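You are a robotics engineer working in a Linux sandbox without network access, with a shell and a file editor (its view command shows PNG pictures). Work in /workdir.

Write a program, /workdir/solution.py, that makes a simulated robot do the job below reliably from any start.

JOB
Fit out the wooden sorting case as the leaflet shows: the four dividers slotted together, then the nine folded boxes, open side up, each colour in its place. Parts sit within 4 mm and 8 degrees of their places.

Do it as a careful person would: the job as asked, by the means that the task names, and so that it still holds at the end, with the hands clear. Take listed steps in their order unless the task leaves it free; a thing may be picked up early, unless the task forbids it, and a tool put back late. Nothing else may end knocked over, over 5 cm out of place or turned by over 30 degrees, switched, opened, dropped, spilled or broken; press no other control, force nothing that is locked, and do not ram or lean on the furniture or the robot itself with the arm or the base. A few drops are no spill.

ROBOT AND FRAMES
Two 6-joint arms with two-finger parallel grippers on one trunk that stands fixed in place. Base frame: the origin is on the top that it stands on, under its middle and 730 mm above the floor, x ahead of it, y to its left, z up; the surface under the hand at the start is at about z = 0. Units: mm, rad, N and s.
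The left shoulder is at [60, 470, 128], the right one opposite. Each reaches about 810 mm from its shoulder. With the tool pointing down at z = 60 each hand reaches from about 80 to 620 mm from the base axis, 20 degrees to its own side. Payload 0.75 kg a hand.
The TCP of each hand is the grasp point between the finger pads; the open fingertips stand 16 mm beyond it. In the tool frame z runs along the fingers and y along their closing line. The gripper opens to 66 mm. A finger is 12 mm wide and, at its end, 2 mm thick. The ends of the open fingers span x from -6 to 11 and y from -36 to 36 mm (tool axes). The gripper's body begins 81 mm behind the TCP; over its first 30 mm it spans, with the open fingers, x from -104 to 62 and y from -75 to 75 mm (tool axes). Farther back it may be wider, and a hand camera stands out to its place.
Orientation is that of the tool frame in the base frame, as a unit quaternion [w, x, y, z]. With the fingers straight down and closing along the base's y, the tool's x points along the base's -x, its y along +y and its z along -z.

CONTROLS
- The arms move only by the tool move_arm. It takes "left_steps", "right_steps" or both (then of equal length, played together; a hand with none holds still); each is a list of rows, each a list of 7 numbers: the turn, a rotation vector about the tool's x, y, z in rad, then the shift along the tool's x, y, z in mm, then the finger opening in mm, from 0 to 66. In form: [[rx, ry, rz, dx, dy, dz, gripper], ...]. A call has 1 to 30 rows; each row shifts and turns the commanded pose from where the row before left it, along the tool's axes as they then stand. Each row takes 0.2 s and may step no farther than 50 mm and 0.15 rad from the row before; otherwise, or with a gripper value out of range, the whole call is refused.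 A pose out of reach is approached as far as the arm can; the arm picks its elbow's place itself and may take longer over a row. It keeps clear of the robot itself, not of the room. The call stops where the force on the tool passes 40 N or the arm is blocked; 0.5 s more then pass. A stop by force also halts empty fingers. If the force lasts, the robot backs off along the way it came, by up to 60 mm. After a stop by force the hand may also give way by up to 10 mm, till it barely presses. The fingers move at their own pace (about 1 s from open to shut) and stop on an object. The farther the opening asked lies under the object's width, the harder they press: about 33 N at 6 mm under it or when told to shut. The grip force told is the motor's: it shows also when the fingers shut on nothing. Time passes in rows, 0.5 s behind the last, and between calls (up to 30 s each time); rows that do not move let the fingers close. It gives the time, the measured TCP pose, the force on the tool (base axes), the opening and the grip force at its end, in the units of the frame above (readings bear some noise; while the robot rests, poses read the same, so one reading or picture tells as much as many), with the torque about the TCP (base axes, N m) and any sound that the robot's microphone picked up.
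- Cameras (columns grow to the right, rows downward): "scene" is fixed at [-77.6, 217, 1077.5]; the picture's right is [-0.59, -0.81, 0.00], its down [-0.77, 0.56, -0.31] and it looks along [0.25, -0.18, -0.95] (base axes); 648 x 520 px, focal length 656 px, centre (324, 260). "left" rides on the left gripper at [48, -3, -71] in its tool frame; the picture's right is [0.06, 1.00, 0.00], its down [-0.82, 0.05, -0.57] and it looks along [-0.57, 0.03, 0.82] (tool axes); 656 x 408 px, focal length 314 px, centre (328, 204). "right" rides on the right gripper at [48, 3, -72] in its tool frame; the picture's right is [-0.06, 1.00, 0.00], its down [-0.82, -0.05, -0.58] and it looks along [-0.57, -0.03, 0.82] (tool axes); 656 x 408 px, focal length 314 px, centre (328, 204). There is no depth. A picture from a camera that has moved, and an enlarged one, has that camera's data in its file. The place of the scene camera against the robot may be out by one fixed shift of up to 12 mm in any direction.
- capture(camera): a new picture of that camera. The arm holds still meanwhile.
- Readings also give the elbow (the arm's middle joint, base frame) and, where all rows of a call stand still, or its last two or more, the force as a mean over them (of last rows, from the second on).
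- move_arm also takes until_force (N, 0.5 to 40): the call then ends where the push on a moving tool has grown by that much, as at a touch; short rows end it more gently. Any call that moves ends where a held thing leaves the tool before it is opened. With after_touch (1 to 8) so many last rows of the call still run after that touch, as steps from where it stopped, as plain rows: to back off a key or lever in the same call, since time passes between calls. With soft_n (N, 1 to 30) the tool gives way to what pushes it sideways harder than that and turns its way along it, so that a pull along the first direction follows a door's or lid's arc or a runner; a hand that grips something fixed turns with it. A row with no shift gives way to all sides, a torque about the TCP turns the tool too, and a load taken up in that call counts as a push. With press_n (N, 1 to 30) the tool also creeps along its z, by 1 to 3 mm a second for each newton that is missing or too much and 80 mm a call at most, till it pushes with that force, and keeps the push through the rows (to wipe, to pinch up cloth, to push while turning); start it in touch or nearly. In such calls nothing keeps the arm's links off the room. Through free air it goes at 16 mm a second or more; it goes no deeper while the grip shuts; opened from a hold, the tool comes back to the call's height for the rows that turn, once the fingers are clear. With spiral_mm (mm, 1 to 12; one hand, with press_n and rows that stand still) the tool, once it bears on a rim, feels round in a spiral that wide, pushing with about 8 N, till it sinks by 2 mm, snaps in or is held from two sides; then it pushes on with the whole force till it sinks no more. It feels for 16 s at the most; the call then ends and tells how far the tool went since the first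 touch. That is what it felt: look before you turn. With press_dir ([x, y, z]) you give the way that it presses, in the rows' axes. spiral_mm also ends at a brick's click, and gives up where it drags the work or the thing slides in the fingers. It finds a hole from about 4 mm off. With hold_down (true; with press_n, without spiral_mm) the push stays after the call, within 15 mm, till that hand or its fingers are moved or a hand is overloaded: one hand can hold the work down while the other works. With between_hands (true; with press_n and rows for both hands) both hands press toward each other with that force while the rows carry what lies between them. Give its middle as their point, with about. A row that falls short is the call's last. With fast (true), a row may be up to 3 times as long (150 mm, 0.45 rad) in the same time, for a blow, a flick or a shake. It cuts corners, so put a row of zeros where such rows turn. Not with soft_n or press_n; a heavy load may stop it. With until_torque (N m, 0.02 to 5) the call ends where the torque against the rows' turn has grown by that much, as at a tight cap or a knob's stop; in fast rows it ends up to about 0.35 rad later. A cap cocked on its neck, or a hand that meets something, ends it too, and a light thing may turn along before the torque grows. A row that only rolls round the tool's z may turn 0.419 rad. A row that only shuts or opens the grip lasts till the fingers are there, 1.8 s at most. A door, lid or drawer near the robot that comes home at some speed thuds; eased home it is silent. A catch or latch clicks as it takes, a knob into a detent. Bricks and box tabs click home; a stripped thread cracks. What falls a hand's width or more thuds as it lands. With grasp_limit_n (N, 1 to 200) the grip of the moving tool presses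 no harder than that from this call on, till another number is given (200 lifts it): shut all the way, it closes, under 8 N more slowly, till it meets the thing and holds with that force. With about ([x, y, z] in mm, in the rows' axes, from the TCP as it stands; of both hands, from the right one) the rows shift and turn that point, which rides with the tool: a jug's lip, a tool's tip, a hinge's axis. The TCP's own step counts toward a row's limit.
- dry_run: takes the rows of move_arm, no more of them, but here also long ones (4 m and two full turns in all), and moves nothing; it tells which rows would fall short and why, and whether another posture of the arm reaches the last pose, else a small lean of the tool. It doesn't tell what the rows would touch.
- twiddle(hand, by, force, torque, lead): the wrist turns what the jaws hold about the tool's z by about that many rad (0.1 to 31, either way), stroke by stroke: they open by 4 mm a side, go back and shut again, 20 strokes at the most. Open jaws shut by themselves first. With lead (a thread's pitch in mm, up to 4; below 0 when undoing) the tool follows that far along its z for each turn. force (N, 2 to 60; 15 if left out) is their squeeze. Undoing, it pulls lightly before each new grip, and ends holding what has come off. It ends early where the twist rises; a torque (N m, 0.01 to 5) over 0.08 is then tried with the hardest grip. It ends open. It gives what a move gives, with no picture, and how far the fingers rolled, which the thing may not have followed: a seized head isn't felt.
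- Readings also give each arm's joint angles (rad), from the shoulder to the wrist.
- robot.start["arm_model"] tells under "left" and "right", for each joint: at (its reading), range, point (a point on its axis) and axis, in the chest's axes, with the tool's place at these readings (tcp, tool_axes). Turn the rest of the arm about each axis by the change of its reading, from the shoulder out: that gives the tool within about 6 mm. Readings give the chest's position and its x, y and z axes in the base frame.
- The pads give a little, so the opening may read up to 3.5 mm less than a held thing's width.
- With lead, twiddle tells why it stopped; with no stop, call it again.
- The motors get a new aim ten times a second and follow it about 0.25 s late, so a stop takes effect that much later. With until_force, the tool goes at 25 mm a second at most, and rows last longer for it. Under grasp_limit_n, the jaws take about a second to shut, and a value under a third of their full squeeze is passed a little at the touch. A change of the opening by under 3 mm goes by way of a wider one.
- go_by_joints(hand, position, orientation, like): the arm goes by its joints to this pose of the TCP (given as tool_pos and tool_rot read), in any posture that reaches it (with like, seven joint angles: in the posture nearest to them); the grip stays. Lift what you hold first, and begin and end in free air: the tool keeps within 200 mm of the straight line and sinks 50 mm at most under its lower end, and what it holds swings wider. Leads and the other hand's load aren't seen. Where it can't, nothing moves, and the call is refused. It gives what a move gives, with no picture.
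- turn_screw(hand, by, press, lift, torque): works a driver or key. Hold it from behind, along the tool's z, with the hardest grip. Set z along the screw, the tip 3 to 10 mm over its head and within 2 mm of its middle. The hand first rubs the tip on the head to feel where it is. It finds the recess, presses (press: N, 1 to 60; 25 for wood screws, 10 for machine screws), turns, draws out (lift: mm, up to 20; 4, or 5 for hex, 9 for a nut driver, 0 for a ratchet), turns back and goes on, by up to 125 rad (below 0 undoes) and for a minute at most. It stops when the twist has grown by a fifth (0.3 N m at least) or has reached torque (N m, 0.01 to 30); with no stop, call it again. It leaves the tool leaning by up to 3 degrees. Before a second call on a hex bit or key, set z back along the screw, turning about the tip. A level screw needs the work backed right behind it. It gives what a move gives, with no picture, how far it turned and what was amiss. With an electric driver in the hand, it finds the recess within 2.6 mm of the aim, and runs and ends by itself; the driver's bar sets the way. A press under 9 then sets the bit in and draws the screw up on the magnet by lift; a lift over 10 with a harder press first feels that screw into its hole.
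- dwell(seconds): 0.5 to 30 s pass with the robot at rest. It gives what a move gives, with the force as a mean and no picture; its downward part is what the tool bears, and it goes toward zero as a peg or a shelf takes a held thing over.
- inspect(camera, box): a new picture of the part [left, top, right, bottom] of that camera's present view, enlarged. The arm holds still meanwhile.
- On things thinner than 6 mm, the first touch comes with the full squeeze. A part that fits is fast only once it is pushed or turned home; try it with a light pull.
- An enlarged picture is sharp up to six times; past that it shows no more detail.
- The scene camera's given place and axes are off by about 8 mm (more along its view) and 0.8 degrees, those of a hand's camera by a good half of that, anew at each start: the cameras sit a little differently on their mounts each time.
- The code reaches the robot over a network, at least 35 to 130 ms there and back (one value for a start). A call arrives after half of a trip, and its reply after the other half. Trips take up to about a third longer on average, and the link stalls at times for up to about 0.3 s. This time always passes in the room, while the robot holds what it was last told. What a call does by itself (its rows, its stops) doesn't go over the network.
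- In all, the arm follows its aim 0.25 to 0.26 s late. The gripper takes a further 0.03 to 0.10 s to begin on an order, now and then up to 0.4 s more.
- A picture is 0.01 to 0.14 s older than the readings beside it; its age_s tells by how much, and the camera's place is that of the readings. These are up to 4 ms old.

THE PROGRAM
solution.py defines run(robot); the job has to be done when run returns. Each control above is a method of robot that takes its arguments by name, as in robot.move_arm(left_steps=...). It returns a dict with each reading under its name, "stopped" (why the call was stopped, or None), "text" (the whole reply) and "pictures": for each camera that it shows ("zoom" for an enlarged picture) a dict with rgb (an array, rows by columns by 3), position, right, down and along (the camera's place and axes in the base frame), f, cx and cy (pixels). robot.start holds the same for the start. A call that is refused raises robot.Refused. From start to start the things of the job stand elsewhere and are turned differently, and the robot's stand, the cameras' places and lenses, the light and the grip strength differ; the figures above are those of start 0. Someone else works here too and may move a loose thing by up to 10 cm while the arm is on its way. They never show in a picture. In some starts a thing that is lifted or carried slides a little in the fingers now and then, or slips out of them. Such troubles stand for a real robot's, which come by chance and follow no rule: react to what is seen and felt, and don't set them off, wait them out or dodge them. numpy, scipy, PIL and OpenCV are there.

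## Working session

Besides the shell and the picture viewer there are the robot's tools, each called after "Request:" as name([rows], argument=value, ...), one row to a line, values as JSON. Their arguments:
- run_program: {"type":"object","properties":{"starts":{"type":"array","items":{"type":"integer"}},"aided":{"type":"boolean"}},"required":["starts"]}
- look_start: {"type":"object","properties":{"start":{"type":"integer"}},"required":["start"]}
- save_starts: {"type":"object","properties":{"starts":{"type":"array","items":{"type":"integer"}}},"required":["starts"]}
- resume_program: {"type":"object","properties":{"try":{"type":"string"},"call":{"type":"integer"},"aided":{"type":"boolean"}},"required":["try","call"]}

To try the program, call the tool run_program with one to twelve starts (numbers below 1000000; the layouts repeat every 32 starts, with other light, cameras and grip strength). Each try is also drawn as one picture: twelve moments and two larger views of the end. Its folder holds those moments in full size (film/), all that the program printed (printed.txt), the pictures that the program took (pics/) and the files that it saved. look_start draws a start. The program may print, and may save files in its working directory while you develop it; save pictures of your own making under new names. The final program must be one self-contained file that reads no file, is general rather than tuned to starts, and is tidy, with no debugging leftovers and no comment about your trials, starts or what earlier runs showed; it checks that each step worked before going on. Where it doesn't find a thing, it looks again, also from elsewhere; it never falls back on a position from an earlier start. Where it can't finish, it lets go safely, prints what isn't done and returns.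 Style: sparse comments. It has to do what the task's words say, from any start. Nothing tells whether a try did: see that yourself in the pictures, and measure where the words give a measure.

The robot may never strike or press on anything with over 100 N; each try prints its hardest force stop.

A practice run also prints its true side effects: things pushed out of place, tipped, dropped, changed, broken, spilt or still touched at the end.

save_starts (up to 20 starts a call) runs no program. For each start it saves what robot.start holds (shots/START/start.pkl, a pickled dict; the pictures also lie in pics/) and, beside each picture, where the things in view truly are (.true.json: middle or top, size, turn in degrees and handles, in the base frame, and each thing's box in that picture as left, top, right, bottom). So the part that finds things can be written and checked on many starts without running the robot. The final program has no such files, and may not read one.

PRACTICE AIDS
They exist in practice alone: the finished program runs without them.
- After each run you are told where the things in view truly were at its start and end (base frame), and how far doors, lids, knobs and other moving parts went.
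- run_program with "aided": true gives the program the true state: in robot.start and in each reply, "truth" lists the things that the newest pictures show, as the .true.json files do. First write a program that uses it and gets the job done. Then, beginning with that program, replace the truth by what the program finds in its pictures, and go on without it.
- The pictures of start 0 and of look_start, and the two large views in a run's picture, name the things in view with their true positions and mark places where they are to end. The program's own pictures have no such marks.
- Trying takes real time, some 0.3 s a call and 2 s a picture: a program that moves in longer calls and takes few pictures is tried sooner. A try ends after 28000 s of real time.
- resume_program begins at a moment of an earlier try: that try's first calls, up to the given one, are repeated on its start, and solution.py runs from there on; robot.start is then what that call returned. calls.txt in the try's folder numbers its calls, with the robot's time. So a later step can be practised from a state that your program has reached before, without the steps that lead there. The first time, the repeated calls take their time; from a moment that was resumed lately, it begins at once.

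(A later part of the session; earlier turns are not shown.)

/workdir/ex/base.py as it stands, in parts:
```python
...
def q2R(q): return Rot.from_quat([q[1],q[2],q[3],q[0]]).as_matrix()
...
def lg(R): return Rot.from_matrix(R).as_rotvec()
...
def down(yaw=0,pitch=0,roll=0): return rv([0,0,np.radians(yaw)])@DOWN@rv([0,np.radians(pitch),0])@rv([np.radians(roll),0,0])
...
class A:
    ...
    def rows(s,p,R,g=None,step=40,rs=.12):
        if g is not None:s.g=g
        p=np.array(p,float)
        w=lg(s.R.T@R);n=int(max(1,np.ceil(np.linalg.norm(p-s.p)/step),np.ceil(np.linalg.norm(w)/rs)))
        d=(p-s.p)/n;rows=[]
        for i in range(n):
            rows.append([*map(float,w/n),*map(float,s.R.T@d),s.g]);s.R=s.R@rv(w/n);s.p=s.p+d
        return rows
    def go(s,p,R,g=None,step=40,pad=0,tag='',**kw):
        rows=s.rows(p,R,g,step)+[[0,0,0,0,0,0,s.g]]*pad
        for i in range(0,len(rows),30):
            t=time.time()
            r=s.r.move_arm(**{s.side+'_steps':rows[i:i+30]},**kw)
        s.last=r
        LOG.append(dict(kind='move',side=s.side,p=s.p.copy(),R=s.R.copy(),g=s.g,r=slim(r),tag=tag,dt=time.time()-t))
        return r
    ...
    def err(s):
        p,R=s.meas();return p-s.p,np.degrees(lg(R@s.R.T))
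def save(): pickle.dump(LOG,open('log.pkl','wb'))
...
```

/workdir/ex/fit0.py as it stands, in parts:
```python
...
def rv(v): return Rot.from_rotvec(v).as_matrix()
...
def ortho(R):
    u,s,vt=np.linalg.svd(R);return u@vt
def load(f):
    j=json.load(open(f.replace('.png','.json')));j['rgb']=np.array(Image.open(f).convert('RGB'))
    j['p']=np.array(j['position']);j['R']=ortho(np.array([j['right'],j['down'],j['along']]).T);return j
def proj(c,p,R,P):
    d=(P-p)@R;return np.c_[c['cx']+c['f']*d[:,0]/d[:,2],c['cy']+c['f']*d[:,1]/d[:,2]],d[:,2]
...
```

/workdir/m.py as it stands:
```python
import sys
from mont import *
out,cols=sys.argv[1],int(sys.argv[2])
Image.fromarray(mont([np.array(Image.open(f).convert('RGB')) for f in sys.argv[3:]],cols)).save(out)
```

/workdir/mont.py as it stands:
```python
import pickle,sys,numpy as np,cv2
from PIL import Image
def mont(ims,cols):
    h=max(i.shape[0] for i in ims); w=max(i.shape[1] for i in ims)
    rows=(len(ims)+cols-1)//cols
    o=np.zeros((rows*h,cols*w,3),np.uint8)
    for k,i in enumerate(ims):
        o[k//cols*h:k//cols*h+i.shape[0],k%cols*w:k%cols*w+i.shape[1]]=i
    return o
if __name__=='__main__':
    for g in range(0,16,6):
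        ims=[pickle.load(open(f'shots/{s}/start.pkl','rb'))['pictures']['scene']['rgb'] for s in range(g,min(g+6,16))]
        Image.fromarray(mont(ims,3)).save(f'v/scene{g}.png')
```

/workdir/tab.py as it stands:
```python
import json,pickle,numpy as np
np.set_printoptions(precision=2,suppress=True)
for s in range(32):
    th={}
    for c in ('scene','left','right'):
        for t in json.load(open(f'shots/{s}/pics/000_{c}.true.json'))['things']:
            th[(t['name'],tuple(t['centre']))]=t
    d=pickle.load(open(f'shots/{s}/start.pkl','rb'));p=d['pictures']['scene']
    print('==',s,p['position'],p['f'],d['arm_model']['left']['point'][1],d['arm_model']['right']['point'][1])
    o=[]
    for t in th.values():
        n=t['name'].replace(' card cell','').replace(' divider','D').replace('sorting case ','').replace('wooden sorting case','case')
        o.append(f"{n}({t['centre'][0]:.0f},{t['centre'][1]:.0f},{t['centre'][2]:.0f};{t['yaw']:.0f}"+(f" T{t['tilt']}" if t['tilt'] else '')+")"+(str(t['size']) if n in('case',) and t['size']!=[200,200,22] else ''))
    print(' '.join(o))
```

View /workdir/v/scene6.png

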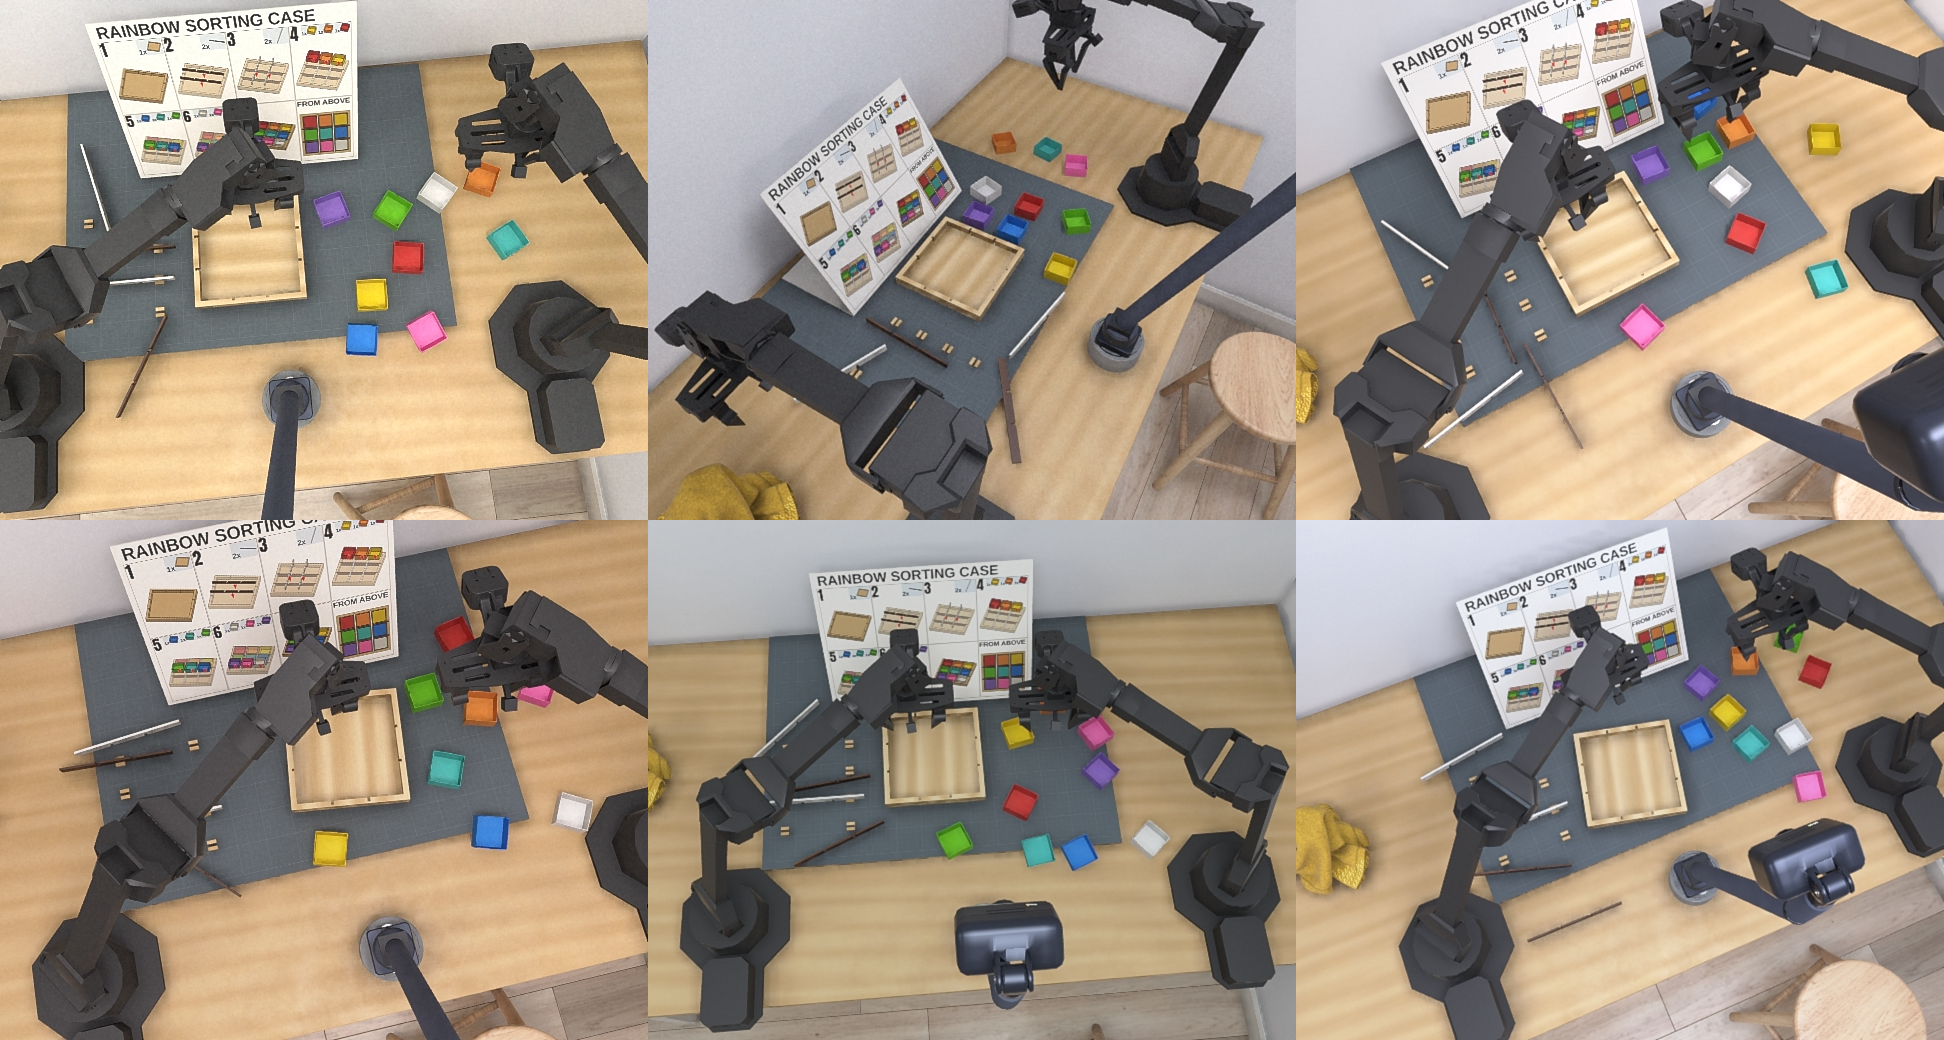

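View /workdir/v/scene18.png

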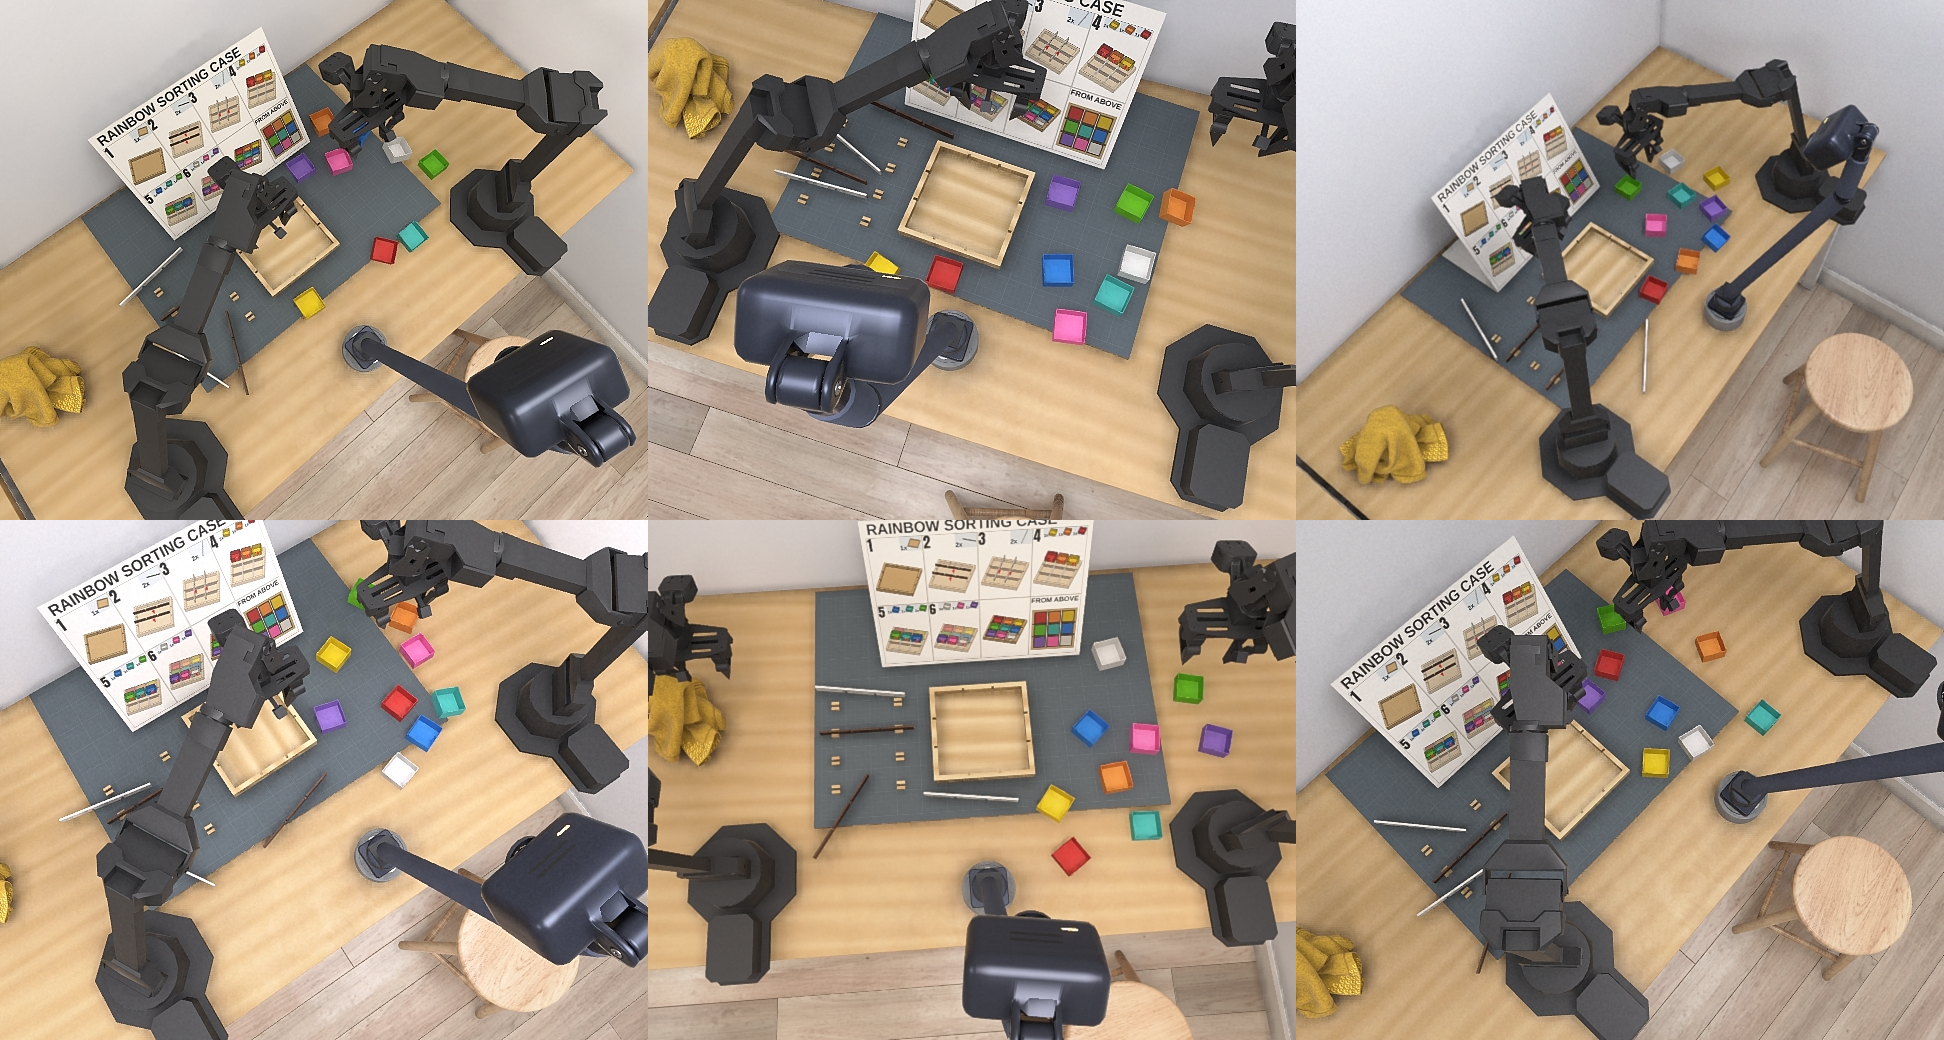

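View /workdir/v/scene24.png

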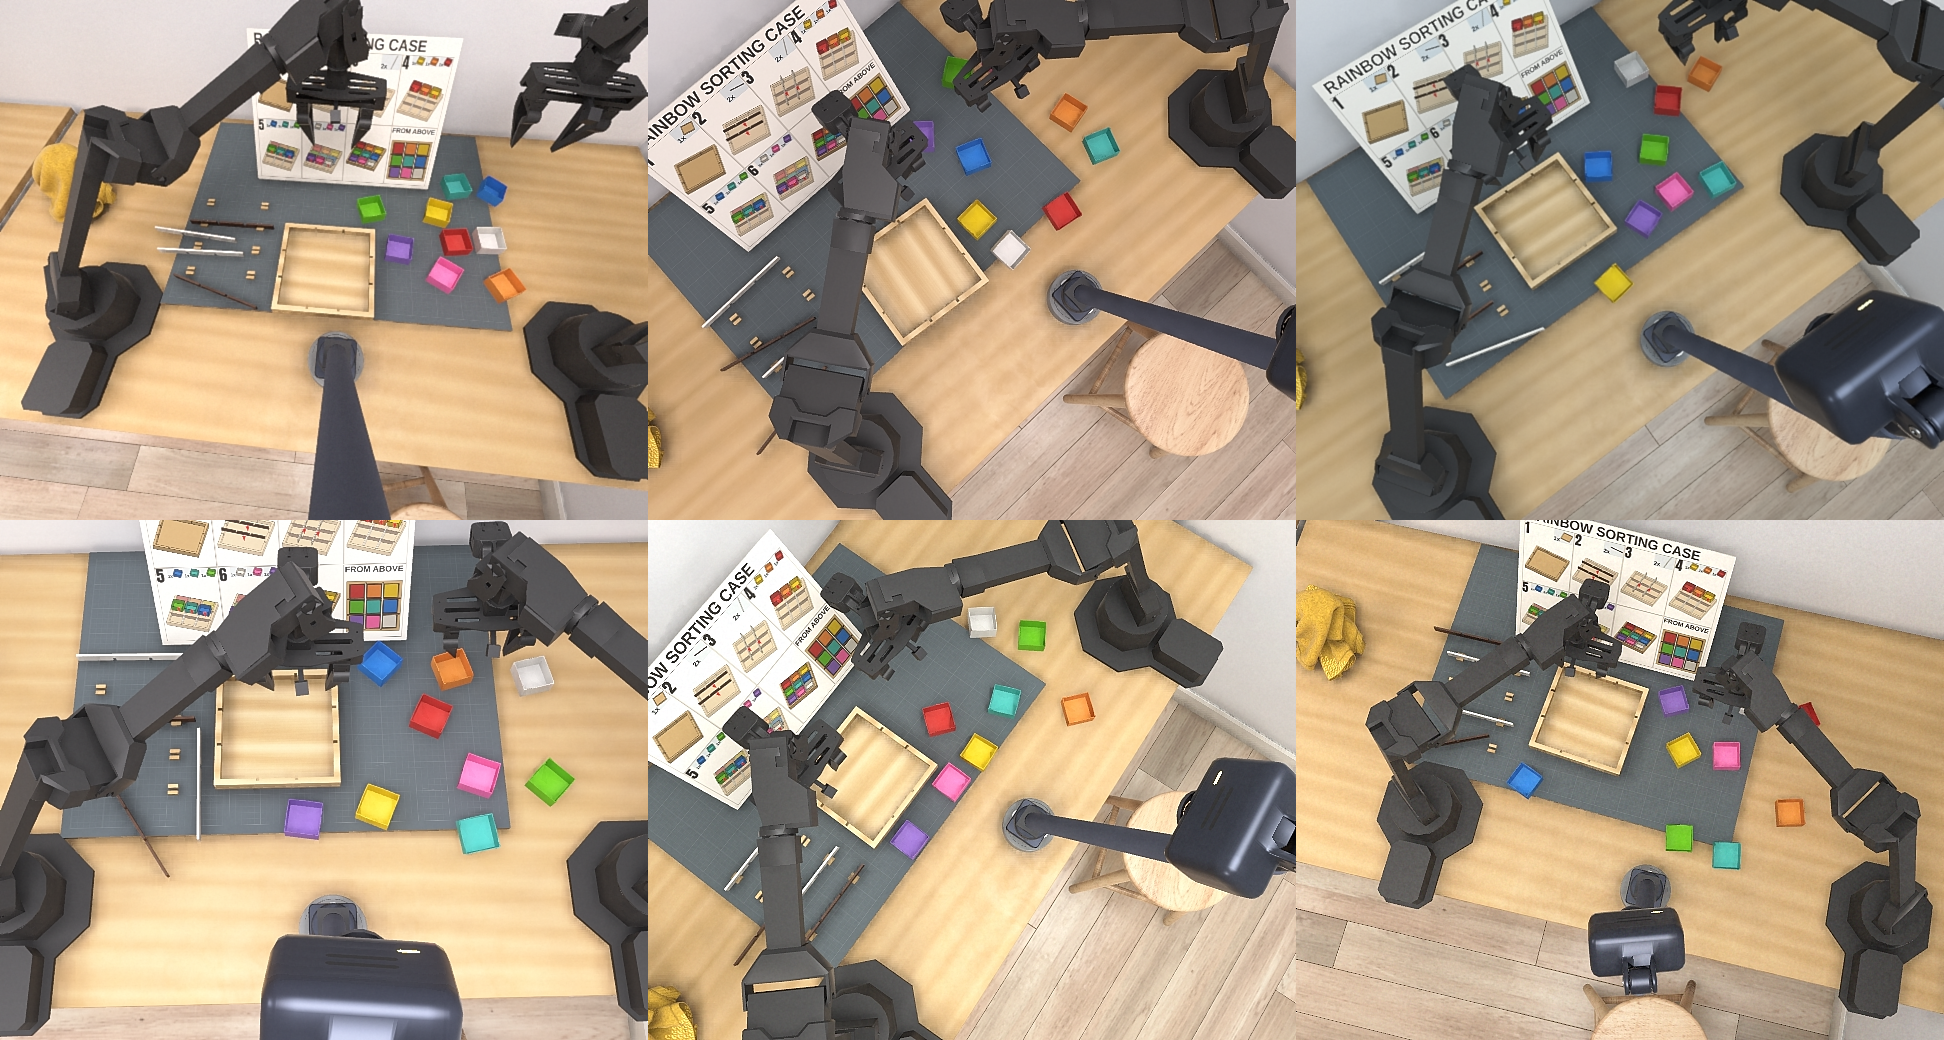

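```bash
cd /workdir
cat > ex/kin.py <<'E'
SH={'left':np.array([60,470,128.]),'right':np.array([60,-470,128.])};SG={'left':-1,'right':1}
def Rz(a):c,s=np.cos(a),np.sin(a);return np.array([[c,-s,0],[s,c,0],[0,0,1]])
def Ry(a):c,s=np.cos(a),np.sin(a);return np.array([[c,0,s],[0,1,0],[-s,0,c]])
def fk(side,q,L=(59.55,300,300,199.7)):
    R2=Rz(q[0])@Ry(q[1]);R3=R2@Ry(q[2]);R=R3@Rz(q[3])@Ry(q[4])@Rz(q[5])
    return SH[side]+R2@[L[0],0,L[1]]+R3[:,2]*L[2]+R[:,2]*L[3],R
def ik(side,p,R):
    w=p-R[:,2]*199.7-SH[side];a=np.arctan2(w[1],w[0]);r=np.hypot(w[0],w[1]);U=np.hypot(59.55,300);o=np.arctan2(59.55,300);d=np.linalg.norm(w)
    e=np.arccos((d*d-U*U-300**2)/(2*U*300));q2=np.arctan2(r,w[2])-np.arctan2(300*np.sin(e),U+300*np.cos(e))-o;q3=e+o
    M=(Rz(a)@Ry(q2+q3)).T@R
    return np.array([a,q2,q3,np.arctan2(M[1,2],M[0,2]),np.arccos(M[2,2]),np.arctan2(M[2,1],-M[2,0])])
def joints(side,r):
    return np.array(r[side+'_joint angles'])[[0,1,3,4,5,6]]*[SG[side],1,1,SG[side],1,SG[side]]
E
cat ex/base.py ex/kin.py > solution.py; cat >> solution.py <<'E'
def run(robot):
    L=A(robot,'left');R=A(robot,'right')
    R.go([300,-330,260],down(0))
    p,Rr=np.array([300,82,70.]),down(-90)
    t=time.time();r=robot.go_by_joints(hand='left',position=list(p),orientation=[0,2**-.5,2**-.5,0]);L.p,L.R,L.last=p,Rr,r
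    print(r['text'][:200],time.time()-t,L.err())
    q0=ik('left',p,Rr)
    for d in [1]*25+[-1]*60+[1]*60+[0]*5:
        q0=q0+d*.001*np.array([.5,1,1,.7,.7,.7])*[1,1,-1,1,1,1]
        L.go(*fk('left',q0),tag='id')
    save()
E

```

```text
(no output)
```

Request:
run_program(starts=[1])

```text
start 1: the program ran to its end; ended at 121 s after 152 calls; force stops 0; side effects: none; picture: runs/008_start1/film.png
truly, at the start (base frame, mm): wooden sorting case middle [274.0, 41.0, 20.0], turned -89.0 degrees; dark divider middle [129.0, 180.0, 17.0], turned -99.0 degrees; dark divider middle [290.0, 274.0, 17.0], turned -89.0 degrees; white divider middle [313.0, 252.0, 17.0], turned -91.0 degrees; white divider middle [198.0, 315.0, 17.0], turned 82.0 degrees; red card cell middle [318.0, -226.0, 23.0], turned -131.0 degrees; orange card cell middle [458.0, -312.0, 23.0], turned -98.0 degrees; yellow card cell middle [111.0, -100.0, 23.0], turned -180.0 degrees; green card cell middle [378.0, -401.0, 14.0], turned -31.0 degrees; teal card cell middle [241.0, -340.0, 20.0], turned -175.0 degrees; blue card cell middle [121.0, -9.0, 23.0], turned -161.0 degrees; purple card cell middle [331.0, -150.0, 23.0], turned 0.0 degrees; pink card cell middle [200.0, -151.0, 23.0], turned 135.0 degrees; white card cell middle [84.0, -263.0, 19.0], turned 96.0 degrees; sorting case board middle [367.0, 31.0, 8.0], turned -89.0 degrees; sorting case leaflet middle [533.0, 34.0, 142.0], turned -89.0 degrees
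truly, at the end (base frame, mm): wooden sorting case middle [319.0, 7.0, 20.0], turned -89.0 degrees; dark divider middle [129.0, 180.0, 17.0], turned -99.0 degrees; dark divider middle [290.0, 274.0, 17.0], turned -89.0 degrees; white divider middle [313.0, 252.0, 17.0], turned -91.0 degrees; white divider middle [198.0, 315.0, 17.0], turned 82.0 degrees; red card cell middle [318.0, -226.0, 23.0], turned -131.0 degrees; orange card cell middle [458.0, -312.0, 23.0], turned -98.0 degrees; yellow card cell middle [111.0, -100.0, 23.0], turned -180.0 degrees; green card cell middle [378.0, -401.0, 14.0], turned -31.0 degrees; teal card cell middle [241.0, -340.0, 20.0], turned -175.0 degrees; blue card cell middle [121.0, -9.0, 23.0], turned -161.0 degrees; purple card cell middle [331.0, -150.0, 23.0], turned 0.0 degrees; pink card cell middle [200.0, -151.0, 23.0], turned 135.0 degrees; white card cell middle [84.0, -263.0, 19.0], turned 96.0 degrees; sorting case board middle [367.0, 31.0, 8.0], turned -89.0 degrees; sorting case leaflet middle [533.0, 34.0, 142.0], turned -89.0 degrees
time: 3.2
left_tool_pos: [298.9, 84.7, 55.1]
left_tool_rot: [-0.017, 0.704, 0.71, 0.004]
left_wrist_force: [8.3, -13.0, -2.4]
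left_wrist_torque: [0.17, 0.17, 0.06]
left_width: 66.1
left_grip_force: 0. 2.398237943649292 (array([ -1.1,   2.7, -14.9]), array([1.7 , 1.05, 0.49]))
```

```bash
cd /workdir; python3 -c "import matplotlib; print(matplotlib.__version__)"; cat > plot.py <<'E'
import numpy as np,cv2
from mont import mont
from PIL import Image
COL=[(200,0,0),(0,0,220),(0,150,0),(200,120,0),(150,0,150),(0,150,150),(0,0,0)]
def plot(series,title='',w=640,h=330,line=True):
    im=np.full((h,w,3),255,np.uint8)
    X=np.concatenate([np.asarray(s[0],float) for s in series]);Y=np.concatenate([np.asarray(s[1],float) for s in series])
    x0,x1,y0,y1=X.min(),X.max()+1e-9,Y.min(),Y.max()+1e-9
    f=lambda x,y:(int(45+(x-x0)/(x1-x0)*(w-55)),int(h-22-(y-y0)/(y1-y0)*(h-40)))
    def ticks(a,b):
        s=10**np.floor(np.log10((b-a)/4));s*=[m for m in(1,2,5,10) if (b-a)/s/m<=10][0];return np.arange(np.ceil(a/s),np.floor(b/s)+1)*s
    for t in ticks(x0,x1):cv2.line(im,f(t,y0),f(t,y1),(225,)*3);cv2.putText(im,'%.4g'%t,(f(t,y0)[0]-10,h-5),0,.38,(0,0,0))
    for t in ticks(y0,y1):cv2.line(im,f(x0,t),f(x1,t),(225,)*3);cv2.putText(im,'%.4g'%t,(2,f(x0,t)[1]+4),0,.38,(0,0,0))
    for k,(x,y) in enumerate(series):
        P=[f(a,b) for a,b in zip(x,y)]
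        if line:cv2.polylines(im,[np.array(P)],False,COL[k%7])
        for p in P:cv2.circle(im,p,1,COL[k%7],-1)
    cv2.putText(im,title,(50,12),0,.45,(0,0,0));return im
def show(ims,cols=3,f='v/a.png'):Image.fromarray(mont(ims,cols)).save(f)
E
cat > ex/id.py <<'E'
import sys;sys.path.insert(0,'.')
exec(open('ex/base.py').read());exec(open('ex/kin.py').read())
from plot import *
from scipy.optimize import least_squares
log=[l for l in pickle.load(open(sys.argv[1]+'/log.pkl','rb')) if l['tag']=='id']
def est(r,s='left'):
    q=joints(s,r);p=np.array(r[s+'_tool_pos']);R=q2R(r[s+'_tool_rot'])
    return least_squares(lambda x:np.r_[(x-q)/.0006,(fk(s,x)[0]-p)/.1,lg(fk(s,x)[1]@R.T)/.0006],q,x_scale=.001).x
Q=np.array([est(l['r']) for l in log]);C=np.array([ik('left',l['p'],l['R']) for l in log])
print(np.mean([fk('left',joints('left',l['r']))[0]-l['r']['left_tool_pos'] for l in log],0),Q[0])
show([plot([((C[:,i]-C[0,i])*1e3,(Q[:,i]-C[0,i])*1e3)],'j%d'%(i+1)) for i in range(6)])
E
python3 ex/id.py $(ls -d runs/* | tail -1)
```

```text
[ 0.08  0.08 -0.01] [-1.02  0.45  1.52  0.    1.2   0.55]Traceback (most recent call last):
  File "<string>", line 1, in <module>
    import matplotlib; print(matplotlib.__version__)
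    ^^^^^^^^^^^^^^^^^
ModuleNotFoundError: No module named 'matplotlib'
```

View /workdir/v/a.png

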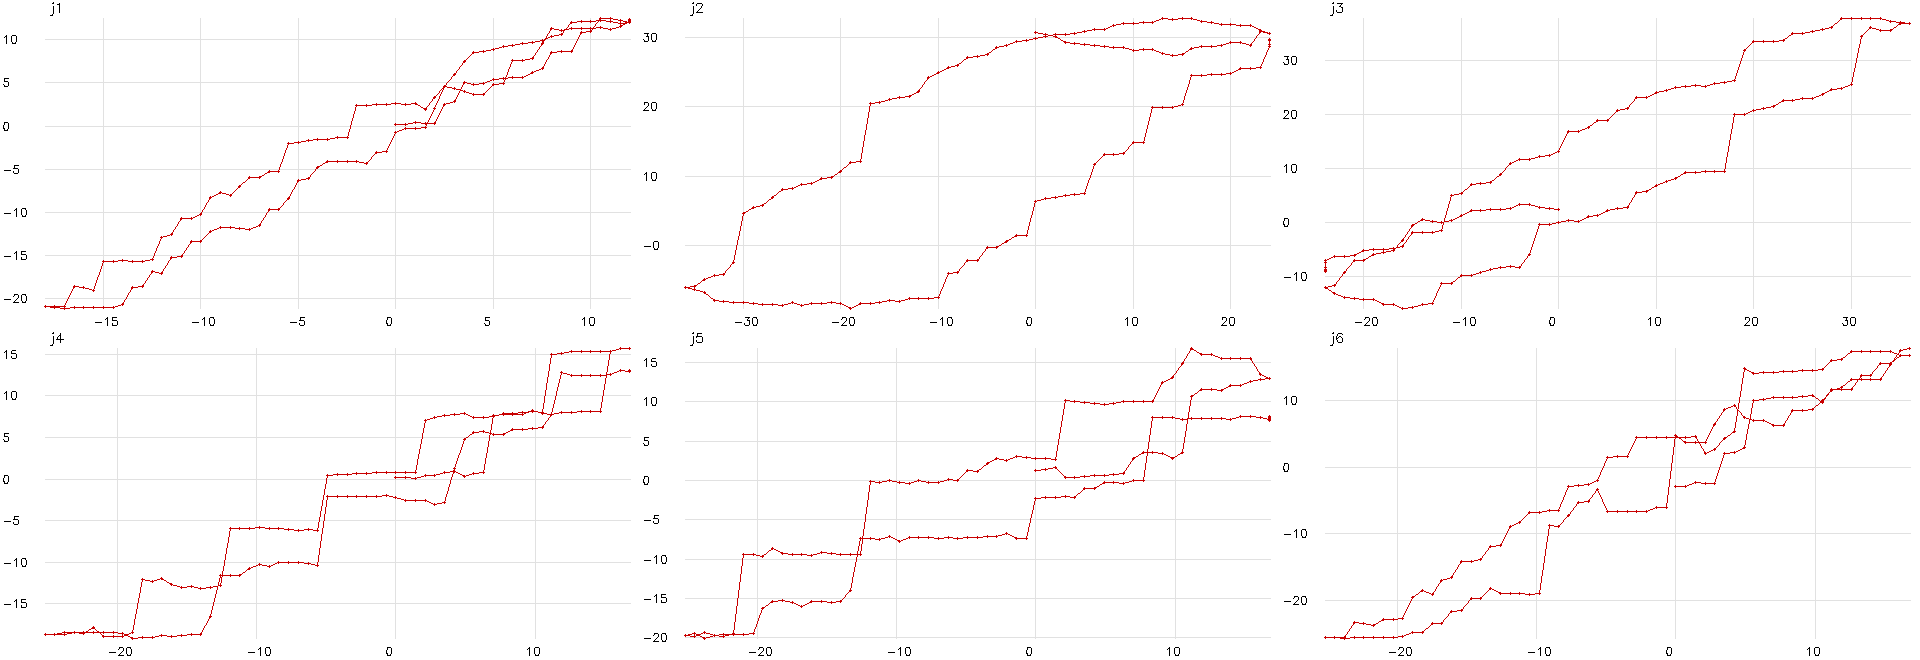

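```bash
cd /workdir; cat ex/base.py ex/kin.py > solution.py; cat >> solution.py <<'E'
from scipy.optimize import least_squares
def est(r,s='left'):
    q=joints(s,r);p=np.array(r[s+'_tool_pos']);R=q2R(r[s+'_tool_rot'])
    return least_squares(lambda x:np.r_[(x-q)/.0006,(fk(s,x)[0]-p)/.1,lg(fk(s,x)[1]@R.T)/.0006],q,x_scale=.001).x
def run(robot):
    L=A(robot,'left');R=A(robot,'right')
    R.go([300,-330,260],down(0))
    def play(qs):
        rows=[]
        for q in qs: rows+=L.rows(*fk('left',q),step=50,rs=.15)
        r=robot.move_arm(left_steps=rows);return est(r)
    out=[]
    rng=np.random.default_rng(robot.start['left_tool_pos'][0].__int__())
    for p in ([280,120,90.],[340,20,90.]):
        Rr=down(-90)
        r=robot.go_by_joints(hand='left',position=p,orientation=[0,2**-.5,2**-.5,0]);L.p,L.R=np.array(p),Rr
        q0=ik('left',np.array(p),Rr)
        B=np.array([.02,-.05,-.03,.03,.03,.03]);D=np.array([.012,.04,.03,.018,.018,.018])
        for name in ('a1','a2','a4','taper','dith'):
            E=[]
            for i in range(9):
                q=q0+rng.normal(0,.002,6)
                if name[0]=='a':
                    n=int(name[1]);qs=[q+B,q+B]+[q+B*(1-(k+1)/n) for k in range(n)]
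                elif name=='taper':qs=[q+B*k for k in (1,1,.5,.2,.07,0)]
                else:qs=[q+D*k for k in (1,-.85,.7,-.55,.42,-.3,.2,-.1,0)]
                m=play(qs);E.append(np.r_[(m-q)*1e3,fk('left',m)[0]-fk('left',q)[0]])
            E=np.array(E);out.append(f'{name} {E.mean(0).round(1)} sd {E.std(0).round(2)}')
    print('\n'.join(out))
E
```

```text
(no output)
```

Request:
run_program(starts=[2,3])

```text
start 2: the program ran to its end; ended at 162 s after 93 calls; force stops 0; side effects: none; picture: runs/009_start2/film.png
truly, at the start (base frame, mm): wooden sorting case middle [317.0, 106.0, 20.0], turned -87.0 degrees; dark divider middle [109.0, 330.0, 15.0], turned 32.0 degrees; dark divider middle [347.0, 393.0, 17.0], turned 99.0 degrees; white divider middle [248.0, 390.0, 17.0], turned -82.0 degrees; white divider middle [385.0, 342.0, 17.0], turned -87.0 degrees; red card cell middle [465.0, -327.0, 14.0], turned -55.0 degrees; orange card cell middle [499.0, -150.0, 23.0], turned 180.0 degrees; yellow card cell middle [302.0, -169.0, 23.0], turned -122.0 degrees; green card cell middle [390.0, -140.0, 23.0], turned 128.0 degrees; teal card cell middle [143.0, -236.0, 20.0], turned 38.0 degrees; blue card cell middle [318.0, -57.0, 23.0], turned -85.0 degrees; purple card cell middle [406.0, -52.0, 23.0], turned -84.0 degrees; pink card cell middle [280.0, -343.0, 14.0], turned -10.0 degrees; white card cell middle [167.0, -141.0, 23.0], turned 159.0 degrees; sorting case board middle [410.0, 98.0, 8.0], turned -87.0 degrees; sorting case leaflet middle [576.0, 106.0, 142.0], turned -87.0 degrees
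truly, at the end (base frame, mm): wooden sorting case middle [317.0, 106.0, 20.0], turned -87.0 degrees; dark divider middle [109.0, 330.0, 15.0], turned 32.0 degrees; dark divider middle [347.0, 393.0, 17.0], turned 99.0 degrees; white divider middle [248.0, 390.0, 17.0], turned -82.0 degrees; white divider middle [385.0, 342.0, 17.0], turned -87.0 degrees; red card cell middle [465.0, -327.0, 14.0], turned -55.0 degrees; orange card cell middle [499.0, -150.0, 23.0], turned 180.0 degrees; yellow card cell middle [302.0, -169.0, 23.0], turned -122.0 degrees; green card cell middle [390.0, -140.0, 23.0], turned 128.0 degrees; teal card cell middle [143.0, -236.0, 20.0], turned 38.0 degrees; blue card cell middle [318.0, -57.0, 23.0], turned -85.0 degrees; purple card cell middle [406.0, -52.0, 23.0], turned -84.0 degrees; pink card cell middle [280.0, -343.0, 14.0], turned -10.0 degrees; white card cell middle [167.0, -141.0, 23.0], turned 159.0 degrees; sorting case board middle [410.0, 98.0, 8.0], turned -87.0 degrees; sorting case leaflet middle [576.0, 106.0, 142.0], turned -87.0 degrees
a1 [-0.   1.5  1.6  2.7  3.4  2.8 -0.2  1.3 -1.1] sd [2.75 2.54 3.11 2.7  3.41 3.14 0.7  0.65 0.96]
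a2 [ 0.7  3.4 -0.8  4.   5.5  0.6  0.4  1.4 -1.2] sd [2.11 2.35 3.97 2.96 1.87 4.1  0.76 0.78 0.3 ]
a4 [ 0.5  2.3  1.2  5.7  2.9  0.4  0.5  1.5 -1.3] sd [1.75 1.73 2.33 0.84 1.95 1.92 0.44 0.67 0.55]
taper [ 2.6  6.9 -3.2  2.2  5.4  2.2  1.1  1.1 -2. ] sd [1.26 1.6  1.55 2.13 1.   1.9  0.36 0.4  0.81]
dith [-0.  13.6  3.7 -0.5  5.   0.4 -1.5  2.2 -6.6] sd [0.91 2.29 4.5  1.32 3.   1.26 0.68 0.67 0.93]
a1 [-0.6  9.7 -8.8  3.8  8.1  1.8  0.4  0.2 -2.5] sd [1.48 6.17 9.13 1.83 3.52 1.57 1.2  1.07 1.09]
a2 [ 1.6  1.4  8.6  3.5 -1.2  2.9  0.3  2.4 -3.3] sd [1.35 4.16 5.46 1.9  5.33 1.62 0.43 0.65 1.46]
a4 [ 2.   4.   3.4  3.2  4.   1.9  0.5  2.4 -3.1] sd [0.84 3.58 5.37 2.12 4.99 2.26 0.37 0.46 0.83]
taper [ 2.3  5.2  3.7  3.2  3.4  1.6  0.6  2.5 -3.9] sd [0.67 2.26 5.76 1.55 4.22 1.89 0.52 0.7  1.48]
dith [  0.7  19.3  11.3   0.2   1.5  -0.1  -1.7   3.5 -13.5] sd [1.48 3.65 4.26 0.97 3.74 2.49 0.58 0.56 1.68]

start 3: the program ran to its end; ended at 164 s after 93 calls; force stops 0; side effects: none; picture: runs/009_start3/film.png
truly, at the start (base frame, mm): wooden sorting case middle [238.0, -27.0, 20.0], turned -5.0 degrees; dark divider middle [279.0, 312.0, 17.0], turned -110.0 degrees; dark divider middle [389.0, 206.0, 17.0], turned -86.0 degrees; white divider middle [441.0, 246.0, 17.0], turned 78.0 degrees; white divider middle [143.0, 271.0, 9.0], turned -70.0 degrees; red card cell middle [436.0, -446.0, 14.0], turned 64.0 degrees; orange card cell middle [146.0, -301.0, 21.0], turned 152.0 degrees; yellow card cell middle [148.0, -216.0, 21.0], turned 66.0 degrees; green card cell middle [399.0, -316.0, 23.0], turned 96.0 degrees; teal card cell middle [315.0, -470.0, 14.0], turned -19.0 degrees; blue card cell middle [323.0, -180.0, 23.0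], turned -88.0 degrees; purple card cell middle [246.0, -187.0, 23.0], turned 173.0 degrees; pink card cell middle [400.0, -31.0, 23.0], turned 167.0 degrees; white card cell middle [322.0, -299.0, 23.0], turned -74.0 degrees; sorting case board middle [422.0, -30.0, 8.0], turned -90.0 degrees; sorting case leaflet middle [588.0, -30.0, 142.0], turned -90.0 degrees
truly, at the end (base frame, mm): wooden sorting case middle [238.0, -27.0, 20.0], turned -5.0 degrees; dark divider middle [279.0, 312.0, 17.0], turned -110.0 degrees; dark divider middle [389.0, 206.0, 17.0], turned -86.0 degrees; white divider middle [441.0, 246.0, 17.0], turned 78.0 degrees; white divider middle [143.0, 271.0, 9.0], turned -70.0 degrees; red card cell middle [436.0, -446.0, 14.0], turned 64.0 degrees; orange card cell middle [146.0, -301.0, 21.0], turned 152.0 degrees; yellow card cell middle [148.0, -216.0, 21.0], turned 66.0 degrees; green card cell middle [399.0, -316.0, 23.0], turned 96.0 degrees; teal card cell middle [315.0, -470.0, 14.0], turned -19.0 degrees; blue card cell middle [323.0, -180.0, 23.0], turned -88.0 degrees; purple card cell middle [246.0, -187.0, 23.0], turned 173.0 degrees; pink card cell middle [391.0, 55.0, 23.0], turned 162.0 degrees; white card cell middle [322.0, -299.0, 23.0], turned -74.0 degrees; sorting case board middle [422.0, -30.0, 8.0], turned -90.0 degrees; sorting case leaflet middle [588.0, -30.0, 142.0], turned -90.0 degrees
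a1 [ 2.9  1.6  2.4  2.8  2.4  4.3  0.8  2.  -1.3] sd [1.64 1.95 2.63 0.96 2.7  2.39 0.67 0.27 0.26]
a2 [ 2.9  3.5 -0.3  2.8  4.3  2.   1.   1.7 -1.3] sd [0.99 1.87 2.23 1.24 2.76 2.4  0.4  0.2  0.43]
a4 [ 2.9  2.1 -2.4  4.   7.2  0.8  1.2  1.7 -0.2] sd [1.23 1.62 1.31 1.31 1.83 1.55 0.4  0.41 0.44]
taper [ 5.   2.4 -3.2  2.   7.6  3.1  1.7  1.8 -0.1] sd [0.83 1.28 1.81 1.44 1.91 2.12 0.42 0.27 0.24]
dith [ 2.3 13.1  2.  -1.2  5.2  3.2 -0.6  2.3 -5.9] sd [0.63 1.25 0.84 1.52 1.59 1.83 0.48 0.32 0.57]
a1 [ 1.2  6.3  2.   3.1  1.2  4.   0.6  1.5 -4. ] sd [1.43 2.34 2.99 1.82 2.46 2.99 0.56 0.33 0.56]
a2 [ 1.5  5.4  2.5  3.5  2.5  0.8  0.6  1.9 -3.6] sd [1.38 2.44 3.87 2.18 3.74 2.25 0.37 0.57 0.5 ]
a4 [ 3.8  4.4  3.6  2.7  1.4  2.1  1.5  2.5 -3.4] sd [1.46 2.86 4.09 2.06 3.78 2.09 0.43 0.33 0.56]
taper [ 4.2  3.2  7.2  3.1 -0.1  4.4  1.5  3.1 -3.8] sd [0.84 1.98 2.84 1.65 2.53 1.3  0.54 0.46 0.59]
dith [  2.4  16.9  13.2   1.   -1.9   0.5  -0.6   3.8 -12.8] sd [1.05 1.9  4.37 1.2  2.37 1.51 0.69 0.78 1.12]
```

```bash
cd /workdir; cat > ex/mount.py <<'E'
import sys;sys.path.insert(0,'ex')
from fit0 import *
for s in range(0,32,4):
    st=pickle.load(open(f'shots/{s}/start.pkl','rb'))
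    for h in('left','right'):
        am=st['arm_model'][h];c=st['pictures'][h];R=ortho(np.array(am['tool_axes']).T);p=np.array(am['tcp'])+[0,0,128]
        C=np.array([c['right'],c['down'],c['along']]).T
        print(s,h,R.T@(c['position']-p),np.degrees(lg(R.T@C)),c['f'])
E
python3 ex/mount.py
```

```text
0 left [ 47.88  -2.39 -71.  ] [-28.17 -26.45  83.56] 313.9
0 right [ 47.59   3.23 -71.18] [-26.96 -28.53  90.15] 313.9
4 left [ 47.59  -2.42 -71.01] [-28.06 -26.44  83.61] 313.9
4 right [ 47.54   3.15 -70.8 ] [-26.83 -28.52  90.2 ] 313.9
8 left [ 47.53  -2.84 -70.98] [-28.11 -26.35  83.74] 313.9
8 right [ 47.51   2.92 -70.73] [-26.87 -28.43  90.33] 313.9
12 left [ 47.44  -2.88 -70.93] [-28.02 -26.44  83.63] 313.9
12 right [ 47.47   2.95 -70.69] [-26.8  -28.5   90.23] 313.9
16 left [ 47.49  -2.4  -71.17] [-27.99 -26.43  83.57] 313.9
16 right [ 47.25   2.81 -71.09] [-26.79 -28.5   90.14] 313.9
20 left [ 47.44  -3.02 -70.97] [-28.1 -26.4  83.6] 313.9
20 right [ 47.     3.1  -70.67] [-26.88 -28.48  90.17] 313.9
24 left [ 47.54  -2.51 -70.81] [-28.07 -26.44  83.66] 313.9
24 right [ 47.56   3.31 -70.97] [-26.85 -28.51  90.27] 313.9
28 left [ 47.84  -2.78 -71.1 ] [-28.12 -26.39  83.61] 313.9
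28 right [ 47.48   2.62 -71.04] [-26.9  -28.46  90.18] 313.9
```

```bash
cd /workdir
cat > ex/fing.py <<'E'
import sys;sys.path.insert(0,'ex');sys.path.insert(0,'.')
from fit0 import *
from mont import mont
D,cp,cR=pickle.load(open('ex/cal006b.pkl','rb'))
cp=cp+[-5.35,-3.03,-2.53];cR=rv(np.radians([.34,-.24,.21]))@cR
d='runs/006_start0/';fs=sorted(glob.glob(d+'pics/*left.png'))[1:]
log=pickle.load(open(d+'log.pkl','rb'));W=[log[i-1]['r']['left_width'] for i,l in enumerate(log) if l['kind']=='pic']
print(W[:6])
c=load(fs[0])
def tri(obs):
    def f(X):return np.concatenate([proj(c,cp,cR,np.array([[X[0],s*(X[1]+w/2),X[2]]]))[0][0]-uv for s,w,uv in obs])
    s=least_squares(f,[0,0,0.]);return s.x,abs(s.fun).max()
print('tip +x',tri([(-1,66.1,(231.5,116)),(1,66.1,(452,131)),(-1,15,(317,121)),(1,15,(368,125))]))
print('tip -x',tri([(-1,66.1,(235,147)),(1,66.1,(444,162)),(-1,30,(292,151)),(1,30,(388,157))]))
print('knee',tri([(-1,66.1,(70,176)),(1,66.1,(625,208)),(-1,15,(262,187)),(1,15,(462,198)),(-1,30,(207,184)),(1,30,(515,202))]))
print('outer bulge',tri([(-1,15,(55,154)),(-1,0,(125,158)),(1,0,(570,183))]))
ims=[cv2.resize(np.clip(load(f)['rgb'][90:408,0:656].astype(float)*2.2,0,255).astype(np.uint8),None,fx=1.5,fy=1.5) for f in (fs[0],fs[2],fs[3],fs[4])]
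Image.fromarray(mont(ims,2)).save('v/a.png')
E
python3 ex/fing.py
```

```text
[66.1, 50.0, 30.1, 15.0, 0.0, 65.5]
tip +x (array([ 8.03,  0.21, 17.64]), np.float64(1.4783210311245512))
tip -x (array([-1.92,  0.25, 16.96]), np.float64(2.093866559286738))
knee (array([ 18.04,   7.11, -35.61]), np.float64(6.584945569256433))
outer bulge (array([ 16.53,  39.69, -26.45]), np.float64(17.688343558298442))
```

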